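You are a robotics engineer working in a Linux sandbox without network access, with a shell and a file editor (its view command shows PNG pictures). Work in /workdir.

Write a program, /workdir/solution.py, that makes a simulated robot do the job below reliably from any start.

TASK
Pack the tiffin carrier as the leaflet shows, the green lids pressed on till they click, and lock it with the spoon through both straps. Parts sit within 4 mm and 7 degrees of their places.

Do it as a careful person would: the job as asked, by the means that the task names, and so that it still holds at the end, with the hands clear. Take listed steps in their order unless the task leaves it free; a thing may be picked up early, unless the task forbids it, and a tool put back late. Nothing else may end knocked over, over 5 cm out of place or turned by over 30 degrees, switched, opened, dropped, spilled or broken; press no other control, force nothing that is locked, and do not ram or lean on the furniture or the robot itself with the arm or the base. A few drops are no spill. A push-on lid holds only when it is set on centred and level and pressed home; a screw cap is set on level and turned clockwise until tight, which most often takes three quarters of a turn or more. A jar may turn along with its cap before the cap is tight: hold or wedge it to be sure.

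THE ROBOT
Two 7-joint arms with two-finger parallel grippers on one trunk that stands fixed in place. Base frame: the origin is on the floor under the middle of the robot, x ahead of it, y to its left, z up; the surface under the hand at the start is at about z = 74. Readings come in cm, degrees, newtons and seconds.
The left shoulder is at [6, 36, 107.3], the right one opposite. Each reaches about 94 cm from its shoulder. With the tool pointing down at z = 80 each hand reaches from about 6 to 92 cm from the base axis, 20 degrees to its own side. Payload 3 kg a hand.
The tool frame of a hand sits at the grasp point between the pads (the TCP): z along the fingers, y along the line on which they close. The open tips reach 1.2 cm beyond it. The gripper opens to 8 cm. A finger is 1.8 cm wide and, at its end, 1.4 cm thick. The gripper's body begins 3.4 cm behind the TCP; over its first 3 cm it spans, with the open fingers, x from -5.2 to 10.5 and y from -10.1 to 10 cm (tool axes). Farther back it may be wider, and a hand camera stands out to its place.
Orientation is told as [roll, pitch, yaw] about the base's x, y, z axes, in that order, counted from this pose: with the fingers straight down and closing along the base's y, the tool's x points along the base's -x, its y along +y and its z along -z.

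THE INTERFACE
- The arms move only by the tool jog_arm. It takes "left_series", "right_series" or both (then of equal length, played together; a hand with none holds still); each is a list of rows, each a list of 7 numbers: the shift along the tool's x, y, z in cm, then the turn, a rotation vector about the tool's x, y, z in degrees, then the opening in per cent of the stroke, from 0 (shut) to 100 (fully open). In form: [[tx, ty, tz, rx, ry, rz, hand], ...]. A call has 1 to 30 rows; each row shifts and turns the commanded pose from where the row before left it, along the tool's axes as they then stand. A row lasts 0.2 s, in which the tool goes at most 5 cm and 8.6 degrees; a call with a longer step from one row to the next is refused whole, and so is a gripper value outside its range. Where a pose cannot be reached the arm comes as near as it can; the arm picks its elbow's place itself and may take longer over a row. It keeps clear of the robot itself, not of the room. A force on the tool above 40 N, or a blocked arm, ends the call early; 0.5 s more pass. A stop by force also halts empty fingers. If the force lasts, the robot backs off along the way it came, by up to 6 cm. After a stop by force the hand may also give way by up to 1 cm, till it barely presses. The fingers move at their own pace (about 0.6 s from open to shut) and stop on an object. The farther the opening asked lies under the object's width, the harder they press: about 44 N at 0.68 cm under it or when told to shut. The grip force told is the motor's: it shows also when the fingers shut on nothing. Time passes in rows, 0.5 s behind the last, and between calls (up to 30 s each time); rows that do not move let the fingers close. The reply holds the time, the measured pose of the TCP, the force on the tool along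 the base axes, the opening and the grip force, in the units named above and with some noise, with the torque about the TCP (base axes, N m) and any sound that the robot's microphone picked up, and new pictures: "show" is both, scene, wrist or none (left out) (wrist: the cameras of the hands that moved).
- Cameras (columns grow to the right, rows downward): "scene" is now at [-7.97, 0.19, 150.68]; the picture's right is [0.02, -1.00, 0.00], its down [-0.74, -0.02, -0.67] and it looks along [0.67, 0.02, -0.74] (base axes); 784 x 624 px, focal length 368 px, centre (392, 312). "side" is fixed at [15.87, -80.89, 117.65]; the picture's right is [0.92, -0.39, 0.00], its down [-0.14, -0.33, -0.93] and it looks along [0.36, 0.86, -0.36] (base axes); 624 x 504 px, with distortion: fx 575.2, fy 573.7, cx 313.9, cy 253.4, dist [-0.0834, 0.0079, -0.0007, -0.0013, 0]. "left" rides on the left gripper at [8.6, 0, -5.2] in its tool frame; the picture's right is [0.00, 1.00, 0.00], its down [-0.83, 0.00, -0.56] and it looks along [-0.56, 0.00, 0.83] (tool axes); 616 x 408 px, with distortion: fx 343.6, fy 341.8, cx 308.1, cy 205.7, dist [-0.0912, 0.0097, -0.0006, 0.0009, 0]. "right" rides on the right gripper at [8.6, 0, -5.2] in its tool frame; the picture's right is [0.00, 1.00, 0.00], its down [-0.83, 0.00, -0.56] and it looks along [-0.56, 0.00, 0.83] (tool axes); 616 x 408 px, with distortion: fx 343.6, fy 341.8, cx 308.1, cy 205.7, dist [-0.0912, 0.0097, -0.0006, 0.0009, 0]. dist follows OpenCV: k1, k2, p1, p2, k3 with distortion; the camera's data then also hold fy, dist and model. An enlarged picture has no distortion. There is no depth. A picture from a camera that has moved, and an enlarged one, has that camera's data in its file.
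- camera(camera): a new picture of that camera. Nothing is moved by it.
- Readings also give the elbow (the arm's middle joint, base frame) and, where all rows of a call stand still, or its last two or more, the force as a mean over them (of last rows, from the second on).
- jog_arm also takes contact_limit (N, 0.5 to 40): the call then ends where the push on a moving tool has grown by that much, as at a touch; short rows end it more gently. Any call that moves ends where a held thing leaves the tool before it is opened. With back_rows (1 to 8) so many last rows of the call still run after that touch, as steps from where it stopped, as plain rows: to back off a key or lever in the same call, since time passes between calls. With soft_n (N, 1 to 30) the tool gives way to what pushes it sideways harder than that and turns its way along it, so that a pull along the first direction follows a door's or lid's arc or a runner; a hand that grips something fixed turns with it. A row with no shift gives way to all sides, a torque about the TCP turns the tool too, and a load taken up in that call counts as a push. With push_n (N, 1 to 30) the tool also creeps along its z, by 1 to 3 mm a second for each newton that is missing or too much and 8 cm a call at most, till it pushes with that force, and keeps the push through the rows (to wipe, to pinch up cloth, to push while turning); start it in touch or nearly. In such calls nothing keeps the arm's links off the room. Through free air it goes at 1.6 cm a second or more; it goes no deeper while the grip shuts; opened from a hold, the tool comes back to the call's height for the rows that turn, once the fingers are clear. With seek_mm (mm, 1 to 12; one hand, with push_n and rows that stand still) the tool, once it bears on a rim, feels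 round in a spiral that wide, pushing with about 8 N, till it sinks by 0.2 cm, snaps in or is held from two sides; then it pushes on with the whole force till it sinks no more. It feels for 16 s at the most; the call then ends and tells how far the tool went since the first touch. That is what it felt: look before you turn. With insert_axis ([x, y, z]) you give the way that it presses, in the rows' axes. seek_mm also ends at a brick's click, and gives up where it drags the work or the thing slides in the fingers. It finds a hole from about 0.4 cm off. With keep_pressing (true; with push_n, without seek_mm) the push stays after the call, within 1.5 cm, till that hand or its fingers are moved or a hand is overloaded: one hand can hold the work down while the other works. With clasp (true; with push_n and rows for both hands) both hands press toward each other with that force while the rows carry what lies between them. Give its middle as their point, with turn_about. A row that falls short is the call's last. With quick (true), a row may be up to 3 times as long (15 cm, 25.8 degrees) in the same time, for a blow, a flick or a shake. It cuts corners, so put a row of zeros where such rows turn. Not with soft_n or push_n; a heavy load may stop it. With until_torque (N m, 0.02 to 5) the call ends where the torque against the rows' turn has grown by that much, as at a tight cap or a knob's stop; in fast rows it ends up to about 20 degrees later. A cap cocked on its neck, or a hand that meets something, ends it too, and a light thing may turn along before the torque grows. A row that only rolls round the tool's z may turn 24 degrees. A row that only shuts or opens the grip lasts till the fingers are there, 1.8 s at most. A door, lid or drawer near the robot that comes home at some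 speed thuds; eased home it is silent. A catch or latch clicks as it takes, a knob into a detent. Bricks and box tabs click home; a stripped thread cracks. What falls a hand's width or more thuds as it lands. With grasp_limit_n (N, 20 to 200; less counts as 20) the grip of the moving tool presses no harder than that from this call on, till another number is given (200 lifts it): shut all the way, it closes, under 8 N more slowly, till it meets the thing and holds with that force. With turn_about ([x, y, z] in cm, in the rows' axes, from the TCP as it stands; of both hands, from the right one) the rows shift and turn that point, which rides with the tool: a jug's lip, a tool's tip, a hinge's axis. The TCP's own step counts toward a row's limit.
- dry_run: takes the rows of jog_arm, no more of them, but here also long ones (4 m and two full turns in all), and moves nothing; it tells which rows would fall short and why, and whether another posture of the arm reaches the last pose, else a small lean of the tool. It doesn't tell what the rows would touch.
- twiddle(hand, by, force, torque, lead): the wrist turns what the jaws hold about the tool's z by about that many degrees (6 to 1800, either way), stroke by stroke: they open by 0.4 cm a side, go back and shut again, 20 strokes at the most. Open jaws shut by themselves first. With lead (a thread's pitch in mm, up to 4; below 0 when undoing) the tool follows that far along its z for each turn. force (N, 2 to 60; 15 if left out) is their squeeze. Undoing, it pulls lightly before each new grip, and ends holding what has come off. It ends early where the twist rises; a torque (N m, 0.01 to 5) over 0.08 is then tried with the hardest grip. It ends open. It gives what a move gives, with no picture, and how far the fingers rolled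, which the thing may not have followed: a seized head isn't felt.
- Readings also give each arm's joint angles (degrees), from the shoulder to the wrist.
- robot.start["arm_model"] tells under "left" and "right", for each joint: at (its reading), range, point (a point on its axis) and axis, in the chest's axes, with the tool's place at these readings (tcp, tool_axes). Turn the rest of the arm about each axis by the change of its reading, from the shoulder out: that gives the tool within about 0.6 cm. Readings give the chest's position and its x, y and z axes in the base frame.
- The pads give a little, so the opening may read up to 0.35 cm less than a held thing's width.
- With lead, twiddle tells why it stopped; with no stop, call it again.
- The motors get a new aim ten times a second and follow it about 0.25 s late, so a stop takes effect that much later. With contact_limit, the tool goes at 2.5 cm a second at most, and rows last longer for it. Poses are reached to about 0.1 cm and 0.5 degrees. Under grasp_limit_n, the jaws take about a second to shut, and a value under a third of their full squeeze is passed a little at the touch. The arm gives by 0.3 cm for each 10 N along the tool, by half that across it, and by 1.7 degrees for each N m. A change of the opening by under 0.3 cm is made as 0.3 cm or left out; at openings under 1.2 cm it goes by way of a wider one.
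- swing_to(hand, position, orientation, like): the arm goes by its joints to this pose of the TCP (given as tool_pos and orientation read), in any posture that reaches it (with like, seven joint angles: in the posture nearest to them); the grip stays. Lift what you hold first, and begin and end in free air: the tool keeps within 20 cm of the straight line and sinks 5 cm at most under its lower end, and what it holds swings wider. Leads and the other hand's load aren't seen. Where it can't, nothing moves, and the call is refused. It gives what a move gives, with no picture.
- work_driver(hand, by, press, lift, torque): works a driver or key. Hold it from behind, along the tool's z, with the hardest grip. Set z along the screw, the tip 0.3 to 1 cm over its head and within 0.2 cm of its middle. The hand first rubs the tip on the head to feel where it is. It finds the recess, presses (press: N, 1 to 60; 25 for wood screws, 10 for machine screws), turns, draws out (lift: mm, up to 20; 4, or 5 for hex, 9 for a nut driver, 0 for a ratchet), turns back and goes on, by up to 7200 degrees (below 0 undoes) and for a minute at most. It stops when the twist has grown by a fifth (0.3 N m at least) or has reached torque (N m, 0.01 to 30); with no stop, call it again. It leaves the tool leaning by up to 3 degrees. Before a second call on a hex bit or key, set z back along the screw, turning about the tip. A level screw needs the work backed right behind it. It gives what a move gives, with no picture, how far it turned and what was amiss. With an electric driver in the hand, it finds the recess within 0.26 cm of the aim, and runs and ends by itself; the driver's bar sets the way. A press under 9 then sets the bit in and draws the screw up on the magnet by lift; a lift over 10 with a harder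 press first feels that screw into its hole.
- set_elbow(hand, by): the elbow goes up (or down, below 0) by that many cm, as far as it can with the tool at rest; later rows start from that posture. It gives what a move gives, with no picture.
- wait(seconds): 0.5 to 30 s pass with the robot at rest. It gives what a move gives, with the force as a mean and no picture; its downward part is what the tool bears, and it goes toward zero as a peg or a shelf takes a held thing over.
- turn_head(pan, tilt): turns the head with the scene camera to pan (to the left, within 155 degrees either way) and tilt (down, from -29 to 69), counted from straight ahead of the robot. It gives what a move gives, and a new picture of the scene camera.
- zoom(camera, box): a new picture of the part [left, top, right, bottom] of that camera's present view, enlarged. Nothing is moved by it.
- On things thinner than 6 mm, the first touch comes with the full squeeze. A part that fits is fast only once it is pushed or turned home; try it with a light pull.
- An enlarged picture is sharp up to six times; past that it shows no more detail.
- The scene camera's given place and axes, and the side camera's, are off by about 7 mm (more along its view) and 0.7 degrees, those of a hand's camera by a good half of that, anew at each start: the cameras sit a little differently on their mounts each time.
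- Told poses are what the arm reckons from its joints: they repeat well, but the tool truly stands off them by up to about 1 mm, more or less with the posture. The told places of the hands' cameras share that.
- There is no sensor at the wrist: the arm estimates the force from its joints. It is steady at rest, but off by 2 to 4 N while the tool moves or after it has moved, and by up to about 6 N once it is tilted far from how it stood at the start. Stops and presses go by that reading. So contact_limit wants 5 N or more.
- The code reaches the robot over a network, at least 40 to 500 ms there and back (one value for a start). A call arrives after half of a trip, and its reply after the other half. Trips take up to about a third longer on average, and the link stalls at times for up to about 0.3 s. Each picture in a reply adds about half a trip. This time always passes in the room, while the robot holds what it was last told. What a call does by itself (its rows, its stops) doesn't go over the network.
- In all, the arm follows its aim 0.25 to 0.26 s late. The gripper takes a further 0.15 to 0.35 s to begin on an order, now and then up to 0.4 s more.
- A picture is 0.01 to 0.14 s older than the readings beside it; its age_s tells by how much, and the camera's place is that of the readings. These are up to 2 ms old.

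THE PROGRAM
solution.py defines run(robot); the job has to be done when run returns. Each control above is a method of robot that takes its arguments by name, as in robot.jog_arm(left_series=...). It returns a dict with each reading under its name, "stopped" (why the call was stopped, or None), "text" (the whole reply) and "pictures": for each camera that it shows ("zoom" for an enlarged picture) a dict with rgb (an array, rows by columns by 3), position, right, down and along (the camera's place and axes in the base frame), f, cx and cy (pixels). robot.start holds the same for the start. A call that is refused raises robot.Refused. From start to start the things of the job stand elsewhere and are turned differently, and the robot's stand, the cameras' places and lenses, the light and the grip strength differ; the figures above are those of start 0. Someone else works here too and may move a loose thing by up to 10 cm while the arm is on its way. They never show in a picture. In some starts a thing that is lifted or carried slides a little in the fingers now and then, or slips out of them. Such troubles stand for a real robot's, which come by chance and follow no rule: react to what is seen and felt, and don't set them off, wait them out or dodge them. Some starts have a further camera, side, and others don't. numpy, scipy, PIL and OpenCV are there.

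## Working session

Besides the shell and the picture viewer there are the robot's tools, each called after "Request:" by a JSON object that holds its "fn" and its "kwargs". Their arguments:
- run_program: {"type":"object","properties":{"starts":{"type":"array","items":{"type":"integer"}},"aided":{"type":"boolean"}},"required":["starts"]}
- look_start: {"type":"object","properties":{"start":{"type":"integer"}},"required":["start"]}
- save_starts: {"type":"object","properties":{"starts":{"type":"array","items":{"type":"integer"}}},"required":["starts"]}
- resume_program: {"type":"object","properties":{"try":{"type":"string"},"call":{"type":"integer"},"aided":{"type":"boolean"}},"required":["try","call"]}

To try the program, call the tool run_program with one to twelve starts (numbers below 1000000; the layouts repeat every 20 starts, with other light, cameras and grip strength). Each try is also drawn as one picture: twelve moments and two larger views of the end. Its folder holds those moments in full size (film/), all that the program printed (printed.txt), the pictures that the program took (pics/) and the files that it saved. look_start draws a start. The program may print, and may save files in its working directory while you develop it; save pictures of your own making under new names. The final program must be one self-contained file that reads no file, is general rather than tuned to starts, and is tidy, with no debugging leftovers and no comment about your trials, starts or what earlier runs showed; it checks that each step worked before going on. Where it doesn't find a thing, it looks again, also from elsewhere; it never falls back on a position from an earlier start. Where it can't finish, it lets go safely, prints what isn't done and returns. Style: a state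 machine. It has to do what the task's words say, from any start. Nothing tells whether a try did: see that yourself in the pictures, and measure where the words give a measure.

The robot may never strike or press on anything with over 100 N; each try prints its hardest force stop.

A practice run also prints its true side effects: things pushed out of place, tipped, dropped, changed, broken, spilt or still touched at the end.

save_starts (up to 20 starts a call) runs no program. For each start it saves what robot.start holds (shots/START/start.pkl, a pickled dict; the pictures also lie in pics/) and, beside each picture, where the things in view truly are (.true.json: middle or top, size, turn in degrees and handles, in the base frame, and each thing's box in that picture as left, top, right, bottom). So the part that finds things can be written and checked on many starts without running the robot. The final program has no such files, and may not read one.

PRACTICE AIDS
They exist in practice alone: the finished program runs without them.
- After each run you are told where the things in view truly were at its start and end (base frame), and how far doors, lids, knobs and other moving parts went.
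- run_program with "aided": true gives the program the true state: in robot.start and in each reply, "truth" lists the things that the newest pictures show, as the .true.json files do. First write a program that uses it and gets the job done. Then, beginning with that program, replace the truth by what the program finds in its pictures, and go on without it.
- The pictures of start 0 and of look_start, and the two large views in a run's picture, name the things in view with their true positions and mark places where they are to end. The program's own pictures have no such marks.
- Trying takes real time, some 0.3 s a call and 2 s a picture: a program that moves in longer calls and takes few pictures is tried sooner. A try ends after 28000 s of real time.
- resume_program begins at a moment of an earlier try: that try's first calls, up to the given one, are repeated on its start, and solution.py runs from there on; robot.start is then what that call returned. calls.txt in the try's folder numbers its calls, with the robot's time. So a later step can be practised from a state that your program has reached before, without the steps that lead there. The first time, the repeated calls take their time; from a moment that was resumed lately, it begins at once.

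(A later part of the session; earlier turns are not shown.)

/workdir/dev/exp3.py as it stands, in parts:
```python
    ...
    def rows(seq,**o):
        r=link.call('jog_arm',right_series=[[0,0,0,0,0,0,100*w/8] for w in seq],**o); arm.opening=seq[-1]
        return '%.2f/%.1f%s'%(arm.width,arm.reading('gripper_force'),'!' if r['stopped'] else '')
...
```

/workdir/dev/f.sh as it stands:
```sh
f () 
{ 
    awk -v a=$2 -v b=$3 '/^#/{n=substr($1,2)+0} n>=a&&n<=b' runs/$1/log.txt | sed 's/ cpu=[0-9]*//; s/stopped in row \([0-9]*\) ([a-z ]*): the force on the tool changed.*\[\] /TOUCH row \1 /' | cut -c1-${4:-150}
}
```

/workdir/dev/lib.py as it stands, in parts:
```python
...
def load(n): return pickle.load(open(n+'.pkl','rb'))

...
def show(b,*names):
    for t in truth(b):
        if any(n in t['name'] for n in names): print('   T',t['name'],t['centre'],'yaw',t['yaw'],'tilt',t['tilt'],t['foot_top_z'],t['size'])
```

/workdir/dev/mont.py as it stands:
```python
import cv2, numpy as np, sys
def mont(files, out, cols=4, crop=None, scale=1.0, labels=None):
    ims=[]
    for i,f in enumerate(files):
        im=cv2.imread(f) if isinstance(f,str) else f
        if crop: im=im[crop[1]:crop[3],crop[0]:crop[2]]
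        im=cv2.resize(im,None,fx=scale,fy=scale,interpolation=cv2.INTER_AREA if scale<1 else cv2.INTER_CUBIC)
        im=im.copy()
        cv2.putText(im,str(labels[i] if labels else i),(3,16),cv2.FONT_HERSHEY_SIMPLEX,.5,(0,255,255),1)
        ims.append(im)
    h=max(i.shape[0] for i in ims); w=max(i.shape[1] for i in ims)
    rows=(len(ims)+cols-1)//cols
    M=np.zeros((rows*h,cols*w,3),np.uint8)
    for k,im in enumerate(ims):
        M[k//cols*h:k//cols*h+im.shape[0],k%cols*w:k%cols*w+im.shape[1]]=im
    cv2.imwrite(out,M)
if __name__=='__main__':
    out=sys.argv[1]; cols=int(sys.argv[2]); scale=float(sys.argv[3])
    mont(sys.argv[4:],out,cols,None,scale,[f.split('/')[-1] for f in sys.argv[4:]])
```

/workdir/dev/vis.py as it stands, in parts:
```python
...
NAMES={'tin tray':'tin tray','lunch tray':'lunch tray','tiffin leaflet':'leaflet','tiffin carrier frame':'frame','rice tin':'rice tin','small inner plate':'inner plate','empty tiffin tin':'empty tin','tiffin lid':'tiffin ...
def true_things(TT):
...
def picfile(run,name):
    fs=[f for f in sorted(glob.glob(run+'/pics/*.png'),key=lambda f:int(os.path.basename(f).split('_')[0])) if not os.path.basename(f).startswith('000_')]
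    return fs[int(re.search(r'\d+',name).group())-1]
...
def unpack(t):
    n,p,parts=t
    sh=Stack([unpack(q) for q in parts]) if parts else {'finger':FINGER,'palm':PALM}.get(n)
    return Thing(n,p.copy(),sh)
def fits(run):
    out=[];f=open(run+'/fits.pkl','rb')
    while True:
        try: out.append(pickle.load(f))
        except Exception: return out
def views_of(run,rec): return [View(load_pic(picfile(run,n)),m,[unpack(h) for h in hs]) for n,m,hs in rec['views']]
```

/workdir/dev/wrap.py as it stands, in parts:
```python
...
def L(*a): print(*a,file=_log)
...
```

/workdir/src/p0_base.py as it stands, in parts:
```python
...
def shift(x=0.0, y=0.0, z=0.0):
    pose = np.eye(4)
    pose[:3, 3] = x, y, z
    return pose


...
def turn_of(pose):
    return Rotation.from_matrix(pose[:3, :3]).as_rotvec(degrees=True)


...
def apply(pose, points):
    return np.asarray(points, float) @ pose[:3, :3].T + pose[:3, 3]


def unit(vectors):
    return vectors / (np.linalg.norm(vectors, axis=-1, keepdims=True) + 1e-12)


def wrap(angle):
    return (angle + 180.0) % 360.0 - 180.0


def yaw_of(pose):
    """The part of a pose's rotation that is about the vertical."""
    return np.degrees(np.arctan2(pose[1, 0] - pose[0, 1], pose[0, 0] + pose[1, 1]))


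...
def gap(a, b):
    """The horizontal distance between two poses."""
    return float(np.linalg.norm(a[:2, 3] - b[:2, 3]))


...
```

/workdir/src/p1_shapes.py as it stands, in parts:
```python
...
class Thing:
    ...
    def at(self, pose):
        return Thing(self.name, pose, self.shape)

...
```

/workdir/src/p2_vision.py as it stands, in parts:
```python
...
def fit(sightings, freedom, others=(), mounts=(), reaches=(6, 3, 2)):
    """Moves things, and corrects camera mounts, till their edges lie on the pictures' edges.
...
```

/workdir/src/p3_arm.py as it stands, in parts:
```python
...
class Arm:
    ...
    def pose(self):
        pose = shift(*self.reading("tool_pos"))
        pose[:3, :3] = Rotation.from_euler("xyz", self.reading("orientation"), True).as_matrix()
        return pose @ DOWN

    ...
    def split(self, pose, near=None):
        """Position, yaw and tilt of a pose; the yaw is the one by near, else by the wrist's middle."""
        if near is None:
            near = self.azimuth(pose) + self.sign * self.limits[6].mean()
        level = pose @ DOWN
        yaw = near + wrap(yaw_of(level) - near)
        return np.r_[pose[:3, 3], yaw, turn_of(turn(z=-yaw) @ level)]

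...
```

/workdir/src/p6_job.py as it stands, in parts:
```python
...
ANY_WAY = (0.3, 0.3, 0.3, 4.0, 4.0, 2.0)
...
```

```bash
cd /workdir && source dev/f.sh; grep -A42 "CARRY handle" runs/023_start7/log.txt | sed 's/ cpu=[0-9]*//; s/stopped in row \([0-9]*\) ([a-z ]*): the force on the tool changed.*\[\] /TOUCH row \1 /' | cut -c1-150 | head -48; echo; for r in runs/019_start[02] runs/020_start3 runs/023_start5 runs/023_start12; do grep -A8 "CARRY handle" $r/log.txt | grep "free\|loc" | tail -2| cut -c1-130; done; f 023_start7 55 90
```

```text
#579 t=1123 CARRY handle
   free ['p120r'] handle L0.63 d [-0.05,-0.0,-0.03] [-0.6,-1.0,0.2] err[0.08,-0.13,-0.01] yaw-0.2 TILT1
   loc p120r carrier L0.44 q0.44 n575 d [-0.28,-0.1,-0.01] 1.1 err[-0.35,-0.28,-0.02] yaw-0.0 
#582 t=1129 ALIGN handle
   free ['p121r'] handle L0.46 d [0.02,-0.08,0.07] [-0.5,-0.2,-0.8] err[0.03,-0.11,0.16] yaw-0.8 TILT2
   loc p121r carrier L0.51 q0.51 n384 d [0.17,0.17,-0.04] 0.3 err[-0.16,-0.13,-0.06] yaw0.3 
#590 t=1142 LOWER handle
     #591 jog_arm TOUCH row 7 F [0.0, 0.3, 0.9] [64.17, -4.26, 97.89]
     #592 jog_arm TOUCH row 4 F [0.1, -0.8, -0.1] [64.18, -4.21, 97.9]
   feel 0.79 miss 0.80 F [0.1, -0.8, -0.1]
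#592 t=1146 UNJAM handle
#593 t=1148 ALIGN handle
   free ['p122r'] handle L0.45 d [0.09,-0.06,-0.1] [-0.6,-0.6,0.3] err[0.13,-0.16,-0.12] yaw-1.2
   loc p122r carrier L0.51 q0.51 n421 d [-0.03,-0.01,-0.0] -0.4 err[-0.19,-0.14,-0.06] yaw-0.1 
#600 t=1157 LOWER handle
     #601 jog_arm TOUCH row 7 F [-1.4, -1.0, 1.0] [64.16, -4.29, 97.9]
     #602 jog_arm TOUCH row 4 F [-2.0, -1.9, 1.3] [64.17, -4.3, 97.93]
   feel 0.73 miss 0.73 F [-2.0, -1.9, 1.3]
#602 t=1161 UNJAM handle
#603 t=1162 ALIGN handle
   free ['p123r'] handle L0.47 d [0.04,-0.02,0.13] [-0.1,-1.3,-0.1] err[0.08,-0.12,0.04] yaw-1.1 TILT1
   loc p123r carrier L0.51 q0.51 n398 d [0.01,0.0,0.0] 0.1 err[-0.18,-0.14,-0.06] yaw-1.0 
#610 t=1172 LOWER handle
   feel -0.07 miss 0.09 F [0.8, -0.6, -0.9]
   feel 0.20 miss 0.21 F [1.4, -0.1, 3.3]
#612 t=1177 RELEASE handle
   grip 3.0 3.0 0.1 F [0.7, 0.1, 1.6]
#615 t=1183 INSPECT handle
   loc p124r carrier L0.50 q0.50 n398 d [-0.05,-0.02,0.03] 1.8 err[-0.24,-0.15,-0.04] yaw0.9 
   loc p125r carrier L0.48 q0.48 n509 d [-0.09,0.05,0.03] -1.6 err[-0.32,-0.1,-0.01] yaw-0.7 
   free ['p124r', 'p125r'] handle L0.53 d [0.26,0.03,-0.16] [0.1,-0.1,0.9] err[0.03,-0.11,-0.22] yaw0.1
#620 t=1190 CHOOSE spoon
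   plan right take 1.6 put 0.1 [46.8,-36.3,75.3] yaw 85 place [-9.7,0.0,16.78] 0
#620 t=1190 APPROACH spoon
   loc p126r spoon L0.85 q0.85 n225 d [0.12,0.04,0.0] 0.2 err[-0.16,0.15,0.0] yaw-0.5 
   loc p127r spoon L0.87 q0.87 n398 d [0.05,-0.07,-0.0] 0.1 err[-0.09,0.2,0.0] yaw-0.5 
#626 t=1202 GRASP spoon
   feel 0.03 miss 0.05 F [-1.9, 1.5, -0.5]
   grip 0.0 2.85 34.5 F [-1.6, 1.5, -0.4]
#631 t=1213 LIFT spoon
#632 t=1215 CARRY spoon
     #635 SLIDE spoon carry [0.0,0.2,0.0,0.0,0.2] w 2.85 z 103
   loc p128r carrier L0.46 q0.46 n498 d [-0.18,-0.24,0.05] -0.3 err[-0.45,-0.35,-0.0] yaw-1.2 

   free ['p99r'] handle L0.54 d [-0.02,-0.04,0.07] [-0.1,-0.2,0.1] err[0.05,-0.03,0.2] yaw-0.1 TILT2
   loc p99r carrier L0.61 q0.61 n362 d [0.0,-0.07,-0.04] -0.1 err[0.02,0.08,-0.07] yaw-0.1 
   free ['p92r'] handle L0.57 d [-0.0,-0.01,-0.02] [0.0,0.1,-0.1] err[0.02,0.21,0.2] yaw0.6 TILT1
   loc p92r carrier L0.66 q0.66 n297 d [0.09,0.03,-0.04] -0.0 err[0.07,0.23,-0.08] yaw0.8 
   free ['p86r'] handle L0.63 d [0.01,-0.03,0.06] [-0.2,0.6,-0.1] err[-0.15,0.04,0.23] yaw-0.0 TILT1
   loc p86r carrier L0.66 q0.66 n350 d [0.04,0.08,-0.03] 0.2 err[-0.12,0.01,-0.04] yaw0.3 
   free ['p103r'] handle L0.56 d [-0.0,-0.0,0.04] [0.2,-0.7,-0.1] err[0.17,-0.1,0.38] yaw0.2 TILT1
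   loc p103r carrier L0.62 q0.62 n260 d [0.02,-0.07,-0.03] -0.4 err[0.28,-0.04,-0.08] yaw-1.1 
   free ['p102r'] handle L0.61 d [-0.0,-0.01,-0.02] [0.0,0.0,0.1] err[0.04,-0.06,0.45] yaw-0.3 TILT2
   loc p102r carrier L0.54 q0.54 n487 d [-0.0,0.0,-0.01] -0.0 err[-0.02,-0.02,-0.02] yaw0.5 
#57 t=127 LIFT rice tin
#58 t=130 CARRY rice tin
   free ['p19l'] rice tin L0.48 d [-0.46,-0.2,0.13] [-1.1,1.9,0.7] err[0.53,0.06,0.15] yaw2.7 TILT1
   loc p19l carrier L0.58 q0.58 n525 d [0.02,-0.07,0.02] 0.2 err[-0.02,0.02,0.01] yaw-0.2 
#61 t=136 ALIGN rice tin
   free ['p20l'] rice tin L0.51 d [-0.03,0.03,-0.02] [-0.2,0.3,0.3] err[0.45,0.0,0.36] yaw2.3 TILT2
   loc p20l carrier L0.69 q0.69 n353 d [-0.15,0.06,-0.02] -0.8 err[-0.16,0.1,-0.01] yaw-1.0 
     #67 SLIDE rice tin align [0.0,0.0,0.1,3.0,0.2] w 0.35 z 98
#69 t=147 LOWER rice tin
   feel -0.00 miss 0.13 F [0.9, -1.5, -5.7]
     #71 jog_arm TOUCH row 2 F [-0.1, -0.2, -4.4] [64.74, 0.88, 96.48]
   feel 17.55 miss 17.55 F [-0.1, -0.2, -4.4]
#71 t=151 UNJAM rice tin
#72 t=153 ALIGN rice tin
   free ['p21l'] rice tin L0.66 d [0.74,0.16,0.01] [1.8,-4.0,-2.0] err[-0.21,-0.08,0.64] yaw0.9 TILT4
   loc p21l carrier L0.67 q0.67 n417 d [-0.1,0.16,0.0] 2.1 err[-0.14,0.06,-0.0] yaw-0.9 
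   free ['p22l'] rice tin L0.68 d [0.07,0.01,0.03] [0.3,-0.5,-0.1] err[-0.09,0.02,0.19] yaw0.9 TILT1
   loc p22l carrier L0.70 q0.70 n343 d [-0.01,0.02,-0.0] -0.3 err[-0.14,0.08,-0.01] yaw-1.2 
#81 t=164 LOWER rice tin
   feel 0.01 miss 0.13 F [1.2, -0.4, -5.7]
     #85 SLIDE rice tin lower [-0.1,0.0,-0.0,-3.0,0.3] w 0.35 z 79
   feel 0.13 miss 0.14 F [1.1, -0.6, -1.3]
#85 t=178 RELEASE rice tin
   grip 1.6 1.55 0.0 F [-0.1, -1.0, -2.7]
#88 t=186 INSPECT rice tin
   loc p23l carrier L0.55 q0.55 n417 d [0.06,-0.01,0.01] -0.8 err[-0.08,0.07,0.01] yaw-0.0 
   loc p24l carrier L0.40 q0.40 n360 d [-0.14,-0.15,-0.01] -0.8 err[-0.23,-0.06,-0.0] yaw-0.8 
   free ['p23l', 'p24l'] rice tin L0.69 d [0.06,-0.06,-0.11] [-0.6,-0.4,-0.4] err[-0.1,0.01,-0.12] yaw-0.5
```

```bash
cd /workdir && cat > dev/t9.py <<'E'
import sys; sys.path.insert(0,'/workdir/dev')
from vis import *
# errors of located things in the camera's frame, by arm and distance
for run in sys.argv[1:]:
  run='/workdir/runs/'+run; rows={'l':[], 'r':[]}; mounts={}
  for r in fits(run):
    if r['tag']!='loc' or r['score']<.45 or r['state']=='lower': continue
    f,m,_=r['views'][0]; th=unpack(r['thing']); n='frame' if th.name=='carrier' else th.name
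    ts=[t for t in true_things(r['truth']) if t.name==n and n!='spoon']
    if not ts: continue
    t=min(ts,key=lambda t:gap(t.pose,th.pose)); e=th.pose[:3,3]-t.pose[:3,3]
    if np.linalg.norm(e)>1: continue
    p=json.load(open(picfile(run,f)[:-4]+'.json')); h=unit(np.array(p['along'])*(1,1,0)); s=np.cross(h,(0,0,1))
    rows[f[-1]].append((np.linalg.norm(th.pose[:3,3]-p['position']),e@h,e@s,th.name=='carrier')); mounts[f[-1]]=m
  for k,v in rows.items():
    v=np.array(v); out=[]
    for name,sel in (('near',(v[:,0]<24)&(v[:,3]==0)),('far',(v[:,0]>=24)&(v[:,3]==0)),('carrier',v[:,3]==1)):
        out.append('%s n%2d fwd %+.2f±%.2f side %+.2f±%.2f'%(name,sel.sum(),v[sel,1].mean(),v[sel,1].std(),v[sel,2].mean(),v[sel,2].std()) if sel.any() else '-')
    print(run[-8:],k,*out,np.round(mounts[k][:3,3],2),np.round(turn_of(mounts[k]),2),sep=' | ')
E
python3 dev/t9.py 023_start4 023_start5 023_start7 023_start8 023_start9 023_start10 023_start11 023_start12; source dev/f.sh; f 023_start7 0 42 170
```

```text
3_start4 | l | near n 3 fwd +0.13±0.07 side -0.01±0.06 | far n 3 fwd +0.12±0.06 side -0.02±0.06 | carrier n42 fwd +0.02±0.09 side +0.06±0.04 | [ 0.12 -0.52  0.62] | [ 0.15 -0.43  0.29]
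3_start4 | r | near n 8 fwd +0.08±0.08 side -0.03±0.13 | far n24 fwd +0.10±0.11 side -0.01±0.14 | carrier n35 fwd -0.02±0.17 side -0.08±0.10 | [ 0.32  0.2  -0.37] | [ 0.2  -0.16  0.16]
3_start5 | l | near n 4 fwd +0.10±0.02 side +0.05±0.02 | far n 3 fwd +0.09±0.02 side +0.03±0.01 | carrier n16 fwd +0.04±0.06 side -0.02±0.10 | [-0.05  0.16  0.57] | [-0.18 -0.45  0.62]
3_start5 | r | near n 8 fwd -0.03±0.10 side +0.01±0.11 | far n21 fwd -0.04±0.09 side +0.02±0.16 | carrier n44 fwd +0.00±0.25 side -0.02±0.21 | [-0.41  0.04  0.65] | [0.1  0.21 0.09]
3_start7 | l | near n 4 fwd +0.15±0.03 side -0.04±0.06 | far n 4 fwd +0.10±0.05 side -0.05±0.05 | carrier n12 fwd +0.09±0.09 side +0.03±0.04 | [-0.06 -0.32  0.3 ] | [-0.25 -0.16  0.21]
3_start7 | r | near n 8 fwd +0.02±0.07 side -0.05±0.09 | far n21 fwd +0.02±0.11 side -0.07±0.15 | carrier n37 fwd +0.05±0.20 side -0.03±0.18 | [-0.04 -0.07 -0.58] | [-0.31 -0.07  0.06]
3_start8 | l | near n 3 fwd +0.10±0.02 side +0.03±0.04 | far n 3 fwd +0.02±0.02 side +0.03±0.05 | carrier n13 fwd +0.03±0.07 side +0.02±0.05 | [0.22 0.06 1.36] | [ 0.45 -0.09  0.24]
3_start8 | r | near n 7 fwd -0.01±0.06 side +0.09±0.04 | far n17 fwd +0.01±0.11 side +0.09±0.10 | carrier n80 fwd +0.03±0.09 side -0.02±0.06 | [0.11 0.3  0.3 ] | [-0.05  0.11  0.29]
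3_start9 | l | near n 3 fwd +0.03±0.02 side +0.03±0.03 | far n 3 fwd -0.00±0.02 side +0.04±0.03 | carrier n55 fwd +0.01±0.05 side -0.00±0.03 | [ 0.01 -0.24 -0.07] | [ 0.19  0.45 -0.13]
3_start9 | r | near n 8 fwd -0.03±0.04 side -0.00±0.05 | far n18 fwd -0.01±0.05 side -0.03±0.09 | carrier n42 fwd +0.02±0.08 side -0.03±0.06 | [ 0.05  0.5  -0.21] | [0.12 0.24 0.14]
_start10 | l | near n 9 fwd +0.05±0.08 side -0.07±0.05 | far n23 fwd +0.04±0.07 side -0.07±0.04 | carrier n58 fwd +0.05±0.08 side -0.15±0.06 | [-0.04 -0.04 -0.63] | [ 0.2  -0.02 -0.04]
_start10 | r | near n 4 fwd -0.04±0.06 side +0.01±0.06 | far n11 fwd -0.04±0.05 side -0.01±0.07 | carrier n16 fwd -0.06±0.04 side -0.04±0.07 | [ 0.24  0.44 -0.01] | [-0.17  0.26  0.02]
_start11 | l | near n 3 fwd +0.03±0.01 side -0.01±0.00 | far n 3 fwd -0.04±0.01 side -0.01±0.01 | carrier n38 fwd -0.05±0.08 side +0.04±0.06 | [-0.03  0.36  0.1 ] | [ 0.16  0.03 -0.07]
_start11 | r | near n 7 fwd +0.03±0.06 side -0.00±0.02 | far n17 fwd +0.03±0.07 side +0.02±0.03 | carrier n36 fwd +0.04±0.05 side +0.02±0.15 | [-0.03  0.37  0.12] | [-0.17  0.05  0.09]
_start12 | l | near n 4 fwd +0.05±0.05 side +0.02±0.04 | far n 4 fwd +0.01±0.04 side +0.02±0.05 | carrier n17 fwd +0.02±0.07 side +0.03±0.09 | [ 0.02 -0.13  0.36] | [ 0.26  0.18 -0.27]
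_start12 | r | near n 9 fwd -0.00±0.03 side +0.01±0.03 | far n26 fwd +0.00±0.03 side +0.03±0.03 | carrier n52 fwd -0.02±0.09 side +0.00±0.06 | [ 0.23 -0.09 -0.56] | [ 0.05 -0.32 -0.06]
#0 t=0 SURVEY rice tin
   find p1s leaflet [91.9,-3.7]  [0.62,0.62,0.34,0.34]
   find p1s lunch tray [58.6,-31.2]  [0.76,0.75,0.49,0.35]
   find p1s tin tray [60.3,22.9]  [0.59,0.24,0.21,0.19]
   find p2S rice tin [52.1,15.4] err[0.59,-1.77,0.0] yaw-0.6 [0.73,0.72,0.72,0.65]
   find p2S tiffin lid [68.9,30.5] err[0.82,-2.11,0.0] [0.87,0.86,0.11,0.1]
   find p2S chutney pot [55.7,-32.3] err[-0.22,-1.81,0.0] [55.3,-20.0] err[-0.0,-1.82,0.0] [0.74,0.74,0.73,0.72]
   find p2S green lid [63.1,-20.8] err[0.04,-1.98,0.0] [62.4,-28.3] err[-0.06,-1.96,0.0] [0.76,0.75,0.75,0.74]
   find p2S empty tin [53.4,31.7] err[0.89,-1.85,0.0] yaw-0.7 [67.1,12.0] err[0.53,-2.07,0.0] yaw-0.3 [0.61,0.57,0.57,0.26]
   find p2S carrier [64.6,-6.4] err[0.27,-1.97,0.0] yaw-0.9 [0.76,0.75,0.75,0.2]
   find p2S inner plate [67.2,-41.1] err[-0.28,-2.1,0.0] [0.85,0.82,0.42,0.4]
   find p2S handle [70.5,-25.7] err[0.02,-2.23,0.0] yaw-1.2 [0.7,0.7,0.69,0.69]
   find p2S spoon [46.7,-38.0] err[-0.14,-1.71,-0.0] yaw-1.3 [0.8,0.7,0.6,0.58]
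   find p2S idli [80.9,-40.4] err[-0.59,-2.22,0.4] [54.8,-42.6] err[-0.3,-1.93,0.0] [0.73,0.73,0.71,0.26]
#7 t=7 CALIBRATE rice tin
#39 t=81 SURVEY rice tin
   find p13s leaflet [91.3,-1.4]  [0.61,0.61,0.35,0.33]
   find p13s lunch tray [58.7,-29.3]  [0.75,0.74,0.47,0.34]
   find p13s tin tray [59.7,24.9]  [0.57,0.22,0.21,0.2]
   find p14S rice tin [51.7,17.4] err[0.2,0.18,0.0] yaw0.2 [0.75,0.73,0.67,0.66]
   find p14S tiffin lid [68.1,32.5] err[-0.01,-0.13,-0.0] [0.88,0.87,0.11,0.06]
   find p14S chutney pot [55.8,-30.4] err[-0.13,0.13,0.0] [55.3,-18.1] err[-0.04,0.12,0.0] [0.74,0.73,0.73,0.72]
   find p14S green lid [62.4,-26.2] err[-0.12,0.07,0.0] [63.0,-18.7] err[-0.12,0.06,-0.0] [0.76,0.76,0.76,0.75]
   find p14S empty tin [66.5,14.1] err[-0.09,-0.03,0.0] yaw0.1 [52.7,33.6] err[0.24,0.05,0.0] yaw0.1 [0.64,0.62,0.62,0.24]
   find p14S carrier [64.3,-4.3] err[-0.03,0.09,-0.0] yaw-0.4 [0.74,0.74,0.74,0.19]
   find p14S inner plate [67.2,-39.0] err[-0.25,-0.01,0.0] [0.87,0.85,0.39,0.38]
   find p14S handle [70.3,-23.6] err[-0.16,-0.09,0.0] yaw-0.5 [0.74,0.74,0.68,0.68]
   find p14S spoon [46.9,-36.3] err[-0.01,0.07,0.0] yaw-0.6 [0.8,0.66,0.57,0.56]
   find p14S idli [55.0,-40.8] err[-0.1,-0.05,0.0] [80.7,-38.1] err[-0.81,0.09,0.4] [0.73,0.72,0.7,0.26]
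```

```bash
cd /workdir && cat > dev/t10.py <<'E'
import sys; sys.path.insert(0,'/workdir/dev')
from vis import *
cv2.setNumThreads(1)
for run in sys.argv[1:]:
  run='/workdir/runs/'+run
  for r in fits(run):
    if r['tag']!='free' or r['state'] not in('carry','align') or r['thing'][0] not in ('rice tin','empty tin','handle','tiffin lid') or r['score']>.62: continue
    vs=views_of(run,r); th=unpack(r['thing']); others=[unpack(o) for o in r['others']]
    ts=[t for t in r['truth'] if NAMES.get(t['name'])==th.name]; t=min(ts,key=lambda t:np.linalg.norm(np.array(t['centre'])-th.pose[:3,3]))
    def err(p): return np.round(np.r_[apply(p,(0,0,t['size'][2]/2))[:2]-t['centre'][:2]],2)
    out=['L%.2f %s'%(r['score'],err(th.pose))]
    for reaches in ((3,2),(5,3)):
        trial=th.at(r['start'].copy()); fr=np.multiply(ANY_WAY,[1]*5+[1 if th.shape.period else .01])
        m=fit([(vs[0],trial)],{trial:fr},others,(),reaches)[0]; out.append('L%.2f %s'%(m.likeness,err(trial.pose)))
    print(run[-7:],r['views'][0][0],th.name,'start',err(r['start']),*out,sep=' | ')
E
python3 dev/t10.py 023_start4 023_start5 023_start7 023_start8 023_start9 023_start10 023_start11 023_start12
```

```text
_start4 | p19l | rice tin | start | [-0.07 -0.04] | L0.58 [ 0.02 -0.08] | L0.54 [ 0.02 -0.03] | L0.57 [ 0.03 -0.07]
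_start4 | p32l | empty tin | start | [-0.08 -0.07] | L0.53 [-0.05 -0.2 ] | L0.53 [-0.05 -0.2 ] | L0.53 [-0.05 -0.2 ]
_start4 | p33l | empty tin | start | [-0.08 -0.22] | L0.59 [-0.08 -0.29] | L0.58 [-0.08 -0.29] | L0.59 [-0.08 -0.29]
_start4 | p70l | empty tin | start | [-0.   -0.05] | L0.54 [ 0.03 -0.18] | L0.54 [ 0.03 -0.19] | L0.54 [ 0.03 -0.19]
_start4 | p71l | empty tin | start | [-0.   -0.14] | L0.60 [-0.   -0.19] | L0.60 [-0.  -0.2] | L0.60 [-0.  -0.2]
_start5 | p96l | tiffin lid | start | [-0.09 -0.05] | L0.59 [-0.09 -0.06] | L0.59 [-0.09 -0.06] | L0.59 [-0.09 -0.06]
_start5 | p97l | tiffin lid | start | [-0.02 -0.13] | L0.55 [-0.02 -0.16] | L0.55 [-0.02 -0.16] | L0.55 [-0.02 -0.16]
_start5 | p103r | handle | start | [ 0.16 -0.08] | L0.56 [ 0.13 -0.07] | L0.54 [ 0.12 -0.05] | L0.56 [ 0.13 -0.06]
_start7 | p19l | rice tin | start | [ 0.04 -0.1 ] | L0.48 [0.43 0.  ] | L0.38 [ 0.56 -0.13] | L0.39 [ 0.58 -0.03]
_start7 | p20l | rice tin | start | [0.42 0.04] | L0.51 [ 0.44 -0.01] | L0.51 [ 0.45 -0.01] | L0.51 [ 0.44 -0.01]
_start7 | p34l | empty tin | start | [ 0.03 -0.07] | L0.49 [-0.1   0.02] | L0.36 [0.15 0.  ] | L0.42 [0.22 0.04]
_start7 | p35l | empty tin | start | [-0.07  0.1 ] | L0.48 [-0.07  0.08] | L0.48 [-0.04  0.1 ] | L0.48 [-0.05  0.1 ]
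_start7 | p72l | empty tin | start | [0.03 0.02] | L0.54 [0.31 0.02] | L0.34 [ 0.09 -0.01] | L0.33 [ 0.08 -0.01]
_start7 | p73l | empty tin | start | [0.26 0.07] | L0.57 [0.25 0.09] | L0.57 [0.25 0.09] | L0.57 [0.25 0.09]
_start7 | p114l | tiffin lid | start | [ 0.1  -0.01] | L0.59 [0.15 0.06] | L0.59 [0.15 0.06] | L0.59 [0.15 0.06]
_start7 | p115l | tiffin lid | start | [0.15 0.04] | L0.56 [0.16 0.01] | L0.56 [0.16 0.01] | L0.56 [0.16 0.01]
_start7 | p121r | handle | start | [ 0.04 -0.03] | L0.46 [ 0.04 -0.08] | L0.46 [ 0.04 -0.08] | L0.46 [ 0.05 -0.08]
_start7 | p122r | handle | start | [ 0.04 -0.07] | L0.45 [ 0.1  -0.11] | L0.45 [ 0.11 -0.1 ] | L0.45 [ 0.1  -0.11]
_start7 | p123r | handle | start | [ 0.05 -0.09] | L0.47 [ 0.02 -0.11] | L0.46 [ 0.01 -0.11] | L0.46 [ 0.02 -0.11]
_start8 | p19l | rice tin | start | [0.08 0.01] | L0.58 [-0.05 -0.06] | L0.58 [-0.03 -0.06] | L0.58 [-0.03 -0.06]
_start8 | p20l | rice tin | start | [-0.03 -0.05] | L0.59 [-0.04 -0.06] | L0.59 [-0.03 -0.06] | L0.59 [-0.03 -0.06]
_start8 | p70l | empty tin | start | [ 0.09 -0.07] | L0.53 [ 0.15 -0.02] | L0.53 [ 0.15 -0.02] | L0.53 [ 0.15 -0.02]
_start8 | p71l | empty tin | start | [0.13 0.01] | L0.56 [0.13 0.  ] | L0.56 [0.13 0.  ] | L0.56 [0.13 0.  ]
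_start9 | p76l | empty tin | start | [0.13 0.08] | L0.55 [-0.17 -0.01] | L0.47 [0.03 0.07] | L0.46 [0.   0.06]
_start9 | p77l | empty tin | start | [-0.2 -0. ] | L0.58 [-0.21  0.03] | L0.58 [-0.21  0.03] | L0.58 [-0.21  0.03]
start10 | p32l | empty tin | start | [ 0.07 -0.05] | L0.61 [ 0.   -0.26] | L0.60 [ 0.   -0.25] | L0.61 [ 0.   -0.26]
start10 | p33l | empty tin | start | [-0.02 -0.3 ] | L0.62 [ 0.02 -0.28] | L0.62 [ 0.02 -0.28] | L0.62 [ 0.02 -0.28]
start11 | p32l | empty tin | start | [0.06 0.04] | L0.58 [0.18 0.05] | L0.58 [0.18 0.05] | L0.58 [0.18 0.05]
start11 | p33l | empty tin | start | [0.21 0.09] | L0.61 [0.15 0.09] | L0.61 [0.15 0.09] | L0.61 [0.15 0.09]
start11 | p70l | empty tin | start | [ 0.05 -0.11] | L0.48 [ 0.16 -0.05] | L0.38 [ 0.04 -0.12] | L0.45 [ 0.16 -0.06]
start11 | p71l | empty tin | start | [0.16 0.01] | L0.58 [ 0.22 -0.02] | L0.47 [ 0.18 -0.04] | L0.47 [ 0.18 -0.04]
start12 | p19l | rice tin | start | [ 0.01 -0.02] | L0.62 [-0.02  0.  ] | L0.62 [-0.02 -0.  ] | L0.62 [-0.02  0.01]
start12 | p33l | empty tin | start | [ 0.   -0.02] | L0.62 [-0.04 -0.07] | L0.62 [-0.04 -0.07] | L0.62 [-0.04 -0.07]
start12 | p94l | tiffin lid | start | [-0.02 -0.03] | L0.54 [-0.03 -0.04] | L0.54 [-0.03 -0.04] | L0.54 [-0.03 -0.04]
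start12 | p95l | tiffin lid | start | [ 0.03 -0.06] | L0.51 [-0.01 -0.1 ] | L0.51 [-0.01 -0.1 ] | L0.51 [-0.01 -0.1 ]
start12 | p101r | handle | start | [0.11 0.01] | L0.52 [ 0.04 -0.01] | L0.34 [ 0.12 -0.03] | L0.49 [ 0.06 -0.04]
start12 | p102r | handle | start | [ 0.01 -0.06] | L0.61 [ 0.03 -0.06] | L0.61 [ 0.02 -0.06] | L0.62 [ 0.03 -0.06]
```

```bash
cd /workdir && python3 dev/show.py 023_start7 2 p19l:tin p72l:tin p19l:raw p21l:tin
```

```text
(3264, 1232, 3)
```

```bash
cd /workdir && python3 -c "
import cv2,numpy as np
ims=[cv2.imread('/tmp/s%d.png'%k) for k in (0,1,2,3)]
ims=[cv2.resize(i,None,fx=750/i.shape[1],fy=750/i.shape[1],interpolation=cv2.INTER_AREA) for i in ims]
H=max(i.shape[0] for i in ims); ims=[np.pad(i,((0,H-i.shape[0]),(0,750-i.shape[1]),(0,0))) for i in ims]
cv2.imwrite('/tmp/show.png',np.vstack([np.hstack(ims[:2]),np.hstack(ims[2:])]))"
```

```text
(no output)
```

View /tmp/show.png

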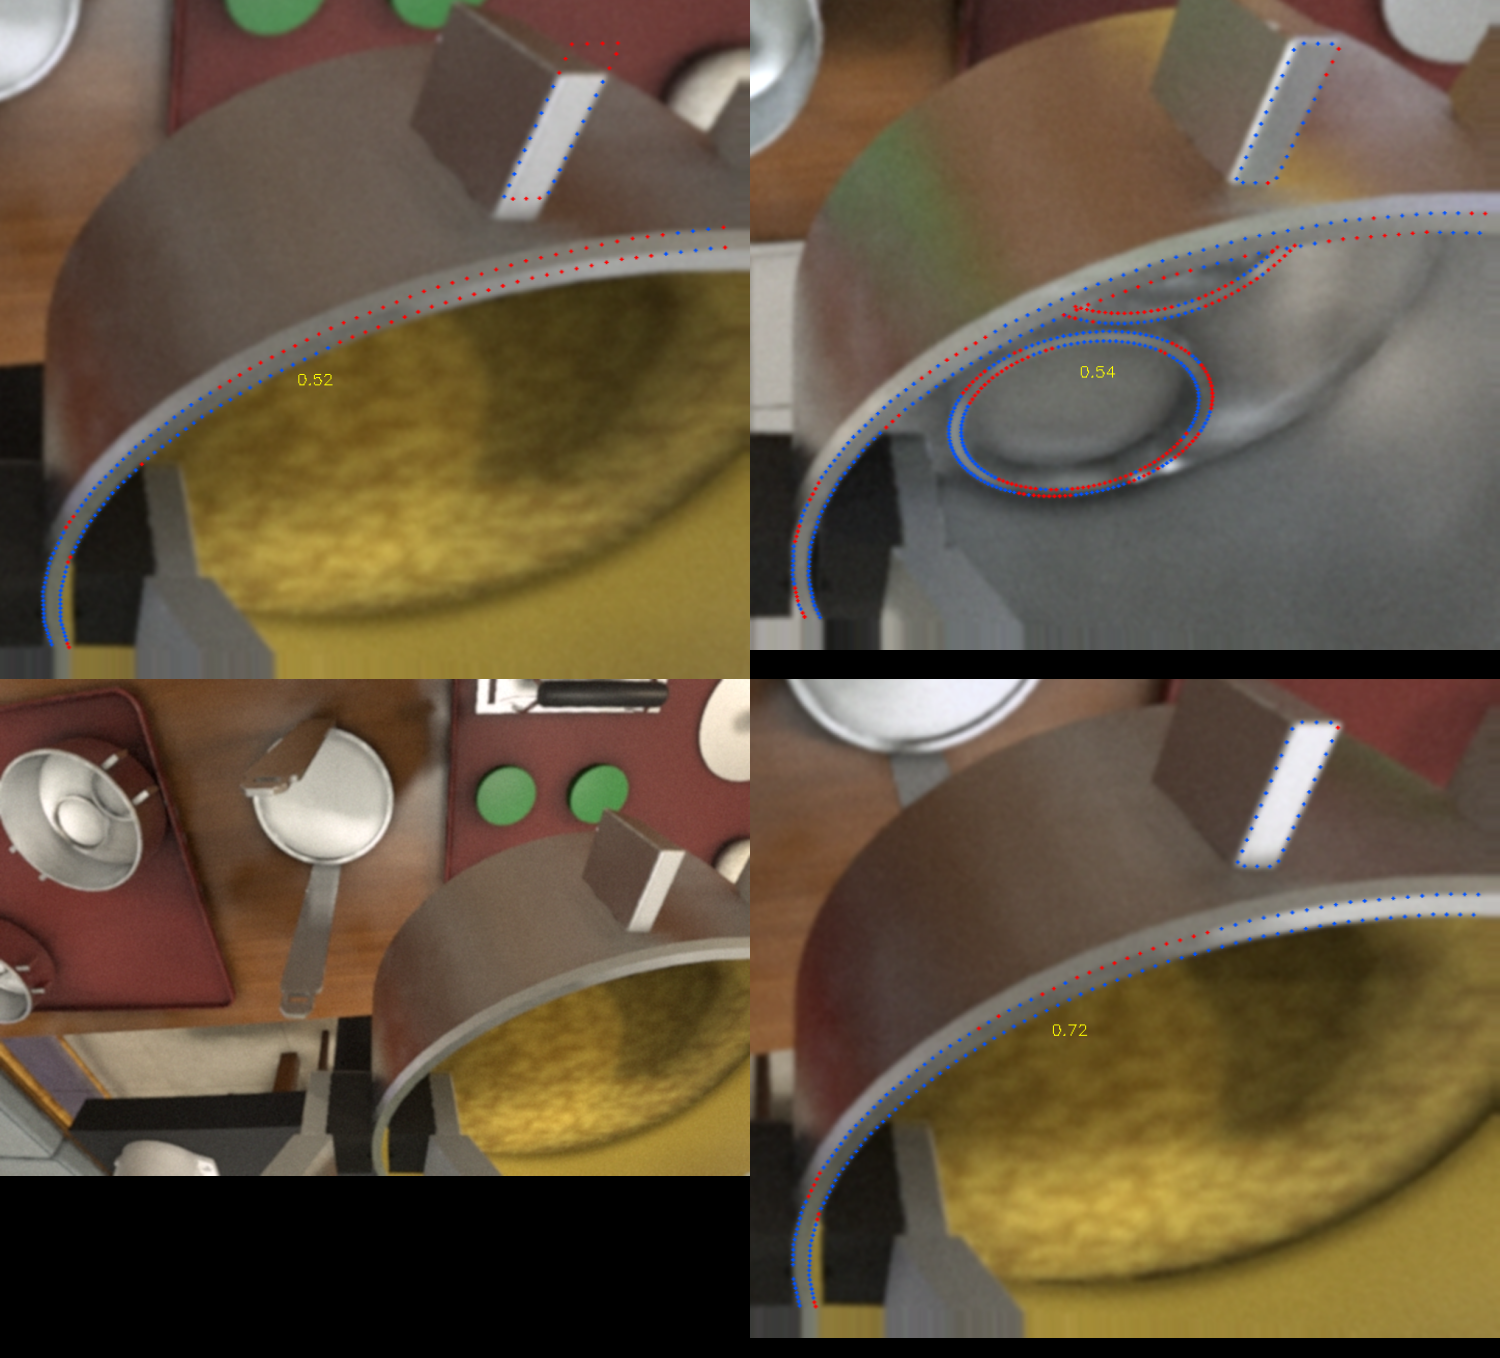

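```bash
cd /workdir && cat > dev/t10.py <<'E'
import sys; sys.path.insert(0,'/workdir/dev')
from vis import *
cv2.setNumThreads(1)
for run in sys.argv[1:]:
  run='/workdir/runs/'+run
  for r in fits(run):
    if r['tag']!='free' or r['state'] not in('carry',) or r['thing'][0] not in ('rice tin','empty tin'): continue
    vs=views_of(run,r); th=unpack(r['thing']); others=[unpack(o) for o in r['others']]
    ts=[t for t in r['truth'] if NAMES.get(t['name'])==th.name]; t=min(ts,key=lambda t:np.linalg.norm(np.array(t['centre'])-th.pose[:3,3]))
    def err(p): return str(np.round(np.r_[apply(p,(0,0,t['size'][2]/2))-t['centre'],wrap(2*(yaw_of(p)-t['yaw']))/2],2).tolist()).replace(' ','')
    out=['L%.2f %s'%(r['score'],err(th.pose))]
    res=[]; t0=time.time()
    for x,z,reaches in itertools.product((0,-.25,.25),(0,-.3,.3),((10,5,3),(24,12,6,3))):
        trial=th.at(r['start']@shift(x,0,z)); fr=np.multiply(ANY_WAY,[1]*5+[1 if th.shape.period else .01])
        m=fit([(vs[0],trial)],{trial:fr},others,(),reaches)[0]; res.append((m.likeness,err(trial.pose),x,z,reaches[0]))
    out.append('wide L%.2f %s'%res[1][:2]); out.append('best L%.2f %s %s %s %s'%max(res))
    print(run[-7:],r['views'][0][0],th.name[:4],*out,'%.1fs'%(time.time()-t0),sep=' | ')
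E
python3 dev/t10.py 023_start4 023_start5 023_start7 023_start8 023_start9 023_start10 023_start11 023_start12
```

```text
_start4 | p19l | rice | L0.58 [0.02,-0.08,0.07,1.6] | wide L0.58 [0.02,-0.09,0.07,1.59] | best L0.58 [0.03,-0.07,0.1,1.74] -0.25 0.3 24 | 0.3s
_start4 | p32l | empt | L0.53 [-0.05,-0.2,-0.04,0.29] | wide L0.42 [-0.02,-0.23,-0.12,-1.15] | best L0.54 [-0.05,-0.2,-0.04,0.28] 0.25 0 10 | 0.4s
_start4 | p70l | empt | L0.54 [0.03,-0.18,-0.13,0.29] | wide L0.54 [0.03,-0.18,-0.13,0.29] | best L0.54 [0.03,-0.18,-0.13,0.29] 0 0 10 | 0.5s
_start5 | p24l | rice | L0.63 [-0.01,0.03,0.11,0.27] | wide L0.63 [0.02,-0.05,0.01,-0.45] | best L0.63 [-0.01,0.03,0.11,0.27] 0 0 10 | 0.3s
_start5 | p37l | empt | L0.68 [-0.22,0.08,-0.02,-0.01] | wide L0.68 [-0.22,0.08,-0.02,-0.01] | best L0.68 [-0.22,0.08,-0.02,-0.0] -0.25 0.3 24 | 0.4s
_start5 | p76l | empt | L0.64 [-0.16,0.07,0.05,-0.48] | wide L0.64 [-0.16,0.07,0.05,-0.48] | best L0.64 [-0.16,0.07,0.05,-0.48] 0 0.3 24 | 0.5s
_start7 | p19l | rice | L0.48 [0.43,0.0,0.05,2.67] | wide L0.62 [-0.05,-0.04,0.08,1.1] | best L0.62 [-0.05,-0.04,0.09,1.1] 0.25 0.3 24 | 0.3s
_start7 | p34l | empt | L0.49 [-0.1,0.02,0.02,-0.94] | wide L0.63 [-0.22,0.0,-0.06,-0.32] | best L0.63 [-0.22,0.0,-0.06,-0.31] -0.25 0.3 24 | 0.4s
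_start7 | p72l | empt | L0.54 [0.31,0.02,-0.09,0.1] | wide L0.43 [0.29,0.05,-0.12,-1.19] | best L0.54 [0.31,0.02,-0.09,0.1] 0 0.3 10 | 0.5s
_start8 | p19l | rice | L0.58 [-0.05,-0.06,0.05,4.1] | wide L0.58 [-0.05,-0.06,0.05,4.17] | best L0.61 [0.05,-0.16,-0.17,1.9] -0.25 0.3 24 | 0.3s
_start8 | p32l | empt | L0.68 [-0.18,-0.08,-0.03,-0.4] | wide L0.68 [-0.18,-0.08,-0.04,-0.41] | best L0.68 [-0.18,-0.08,-0.03,-0.4] 0 0.3 10 | 0.5s
_start8 | p70l | empt | L0.53 [0.15,-0.02,-0.1,0.06] | wide L0.53 [0.15,-0.02,-0.1,0.06] | best L0.53 [0.15,-0.02,-0.1,0.06] 0 0.3 24 | 0.5s
_start9 | p19l | rice | L0.68 [0.0,0.06,-0.02,-0.35] | wide L0.68 [0.0,0.06,-0.02,-0.38] | best L0.68 [-0.1,0.11,0.14,0.68] -0.25 0.3 10 | 0.2s
_start9 | p32l | empt | L0.68 [-0.1,-0.05,-0.11,-0.02] | wide L0.71 [-0.07,-0.05,-0.09,-0.19] | best L0.72 [-0.07,-0.05,-0.09,-0.01] -0.25 0.3 24 | 0.4s
_start9 | p76l | empt | L0.55 [-0.17,-0.01,-0.07,-2.87] | wide L0.63 [-0.09,0.03,0.01,-0.58] | best L0.63 [-0.09,0.03,0.01,-0.57] 0.25 0.3 24 | 0.5s
start10 | p19l | rice | L0.67 [0.02,-0.1,-0.14,-0.4] | wide L0.67 [0.02,-0.1,-0.14,-0.41] | best L0.67 [0.02,-0.1,-0.14,-0.4] 0 -0.3 24 | 0.3s
start10 | p32l | empt | L0.61 [0.0,-0.26,-0.06,0.24] | wide L0.48 [0.04,-0.41,-0.24,-1.07] | best L0.61 [0.0,-0.26,-0.06,0.25] -0.25 0.3 10 | 0.4s
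start10 | p73l | empt | L0.67 [-0.02,-0.17,-0.06,-0.61] | wide L0.53 [-0.01,-0.14,-0.08,0.05] | best L0.67 [-0.02,-0.17,-0.06,-0.61] -0.25 0.3 10 | 0.5s
start11 | p19l | rice | L0.65 [-0.08,0.03,-0.04,0.67] | wide L0.65 [-0.08,0.03,-0.05,0.65] | best L0.65 [-0.08,0.03,-0.04,0.66] 0 0.3 24 | 0.3s
start11 | p32l | empt | L0.58 [0.18,0.05,-0.0,0.03] | wide L0.44 [0.13,0.03,0.0,-0.77] | best L0.58 [0.18,0.05,-0.0,0.03] 0 0 10 | 0.4s
start11 | p70l | empt | L0.48 [0.16,-0.05,-0.04,1.22] | wide L0.48 [0.16,-0.05,-0.05,1.24] | best L0.61 [0.21,-0.03,-0.06,0.43] 0.25 0 24 | 0.5s
start12 | p19l | rice | L0.62 [-0.02,0.0,0.17,0.67] | wide L0.62 [-0.02,0.0,0.16,0.64] | best L0.62 [-0.02,-0.0,0.16,0.62] 0.25 0 24 | 0.3s
start12 | p33l | empt | L0.62 [-0.04,-0.07,-0.03,-0.54] | wide L0.47 [-0.07,0.01,0.02,-1.26] | best L0.62 [-0.04,-0.07,-0.03,-0.54] -0.25 0.3 10 | 0.4s
start12 | p74l | empt | L0.72 [-0.05,-0.13,-0.02,-0.33] | wide L0.53 [-0.1,-0.14,-0.08,0.78] | best L0.72 [-0.05,-0.13,-0.02,-0.33] 0.25 0 24 | 0.5s
```

```bash
cd /workdir && cat > dev/stat.py <<'E'
import sys,re,glob,collections,numpy as np
D=collections.defaultdict(list)
for pat in sys.argv[1:]:
  for f in glob.glob('/workdir/runs/'+pat+'*/log.txt'):
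    st=None
    for l in open(f):
        if l[0]=='#': st=l.split()[3]; what=' '.join(l.split()[4:])
        m=re.match(r"   (free|loc) (\[.*?\]|\S+) ([a-z ]+) L([\d.]+)",l)
        if m and st!='LOWER': D[st,m[1],m[3] if m[3]!='carrier' else 'carrier'].append(float(m[4]))
for k in sorted(D):
    v=np.sort(D[k]); print(*k,len(v),'low',v[:5].tolist(),'med',np.median(v))
E
python3 dev/stat.py 023
```

```text
AIM_SPOON free spoon 9 low [0.48, 0.54, 0.67, 0.67, 0.67] med 0.67
ALIGN free chutney pot 19 low [0.4, 0.43, 0.44, 0.44, 0.44] med 0.45
ALIGN free empty tin 18 low [0.48, 0.56, 0.57, 0.58, 0.58] med 0.62
ALIGN free green lid 18 low [0.41, 0.43, 0.46, 0.48, 0.51] med 0.635
ALIGN free handle 6 low [0.45, 0.46, 0.47, 0.52, 0.56] med 0.495
ALIGN free idli 53 low [0.22, 0.35, 0.36, 0.37, 0.37] med 0.45
ALIGN free inner plate 8 low [0.55, 0.59, 0.59, 0.64, 0.66] med 0.65
ALIGN free rice tin 11 low [0.51, 0.59, 0.62, 0.65, 0.66] med 0.66
ALIGN free tiffin lid 3 low [0.51, 0.55, 0.56] med 0.55
ALIGN loc carrier 136 low [0.41, 0.41, 0.41, 0.41, 0.41] med 0.54
APPROACH loc carrier 46 low [0.4, 0.45, 0.47, 0.47, 0.5] med 0.58
APPROACH loc chutney pot 41 low [0.62, 0.63, 0.64, 0.66, 0.66] med 0.78
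APPROACH loc empty tin 33 low [0.51, 0.56, 0.58, 0.58, 0.58] med 0.67
APPROACH loc green lid 81 low [0.02, 0.03, 0.55, 0.56, 0.56] med 0.66
APPROACH loc handle 28 low [0.44, 0.52, 0.54, 0.55, 0.57] med 0.735
APPROACH loc idli 80 low [0.04, 0.04, 0.07, 0.08, 0.63] med 0.77
APPROACH loc inner plate 16 low [0.87, 0.87, 0.88, 0.89, 0.89] med 0.89
APPROACH loc rice tin 16 low [0.68, 0.7, 0.74, 0.75, 0.78] med 0.81
APPROACH loc spoon 32 low [0.84, 0.84, 0.85, 0.85, 0.85] med 0.89
APPROACH loc tiffin lid 7 low [0.35, 0.37, 0.61, 0.62, 0.8] med 0.62
CARRY free chutney pot 16 low [0.41, 0.41, 0.42, 0.42, 0.43] med 0.45
CARRY free empty tin 16 low [0.48, 0.49, 0.53, 0.53, 0.54] med 0.595
CARRY free green lid 16 low [0.46, 0.46, 0.49, 0.52, 0.57] med 0.655
CARRY free handle 3 low [0.63, 0.64, 0.69] med 0.64
CARRY free idli 55 low [0.06, 0.08, 0.23, 0.28, 0.33] med 0.46
CARRY free inner plate 8 low [0.54, 0.64, 0.65, 0.65, 0.69] med 0.6699999999999999
CARRY free rice tin 8 low [0.48, 0.58, 0.58, 0.62, 0.63] med 0.625
CARRY free tiffin lid 3 low [0.54, 0.59, 0.59] med 0.59
CARRY loc carrier 127 low [0.4, 0.44, 0.46, 0.48, 0.48] med 0.6
INSPECT free chutney pot 16 low [0.62, 0.62, 0.62, 0.63, 0.63] med 0.655
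INSPECT free empty tin 16 low [0.52, 0.6, 0.61, 0.61, 0.63] med 0.69
INSPECT free green lid 32 low [0.53, 0.54, 0.56, 0.56, 0.56] med 0.6
INSPECT free handle 3 low [0.53, 0.56, 0.61] med 0.56
INSPECT free idli 68 low [0.39, 0.39, 0.39, 0.41, 0.43] med 0.525
INSPECT free inner plate 8 low [0.71, 0.71, 0.79, 0.8, 0.81] med 0.805
INSPECT free rice tin 8 low [0.69, 0.77, 0.79, 0.81, 0.81] med 0.81
INSPECT free spoon 5 low [0.3, 0.6, 0.71, 0.73, 0.73] med 0.71
INSPECT free tiffin lid 3 low [0.58, 0.7, 0.71] med 0.7
INSPECT loc carrier 318 low [0.37, 0.4, 0.41, 0.41, 0.42] med 0.56
```

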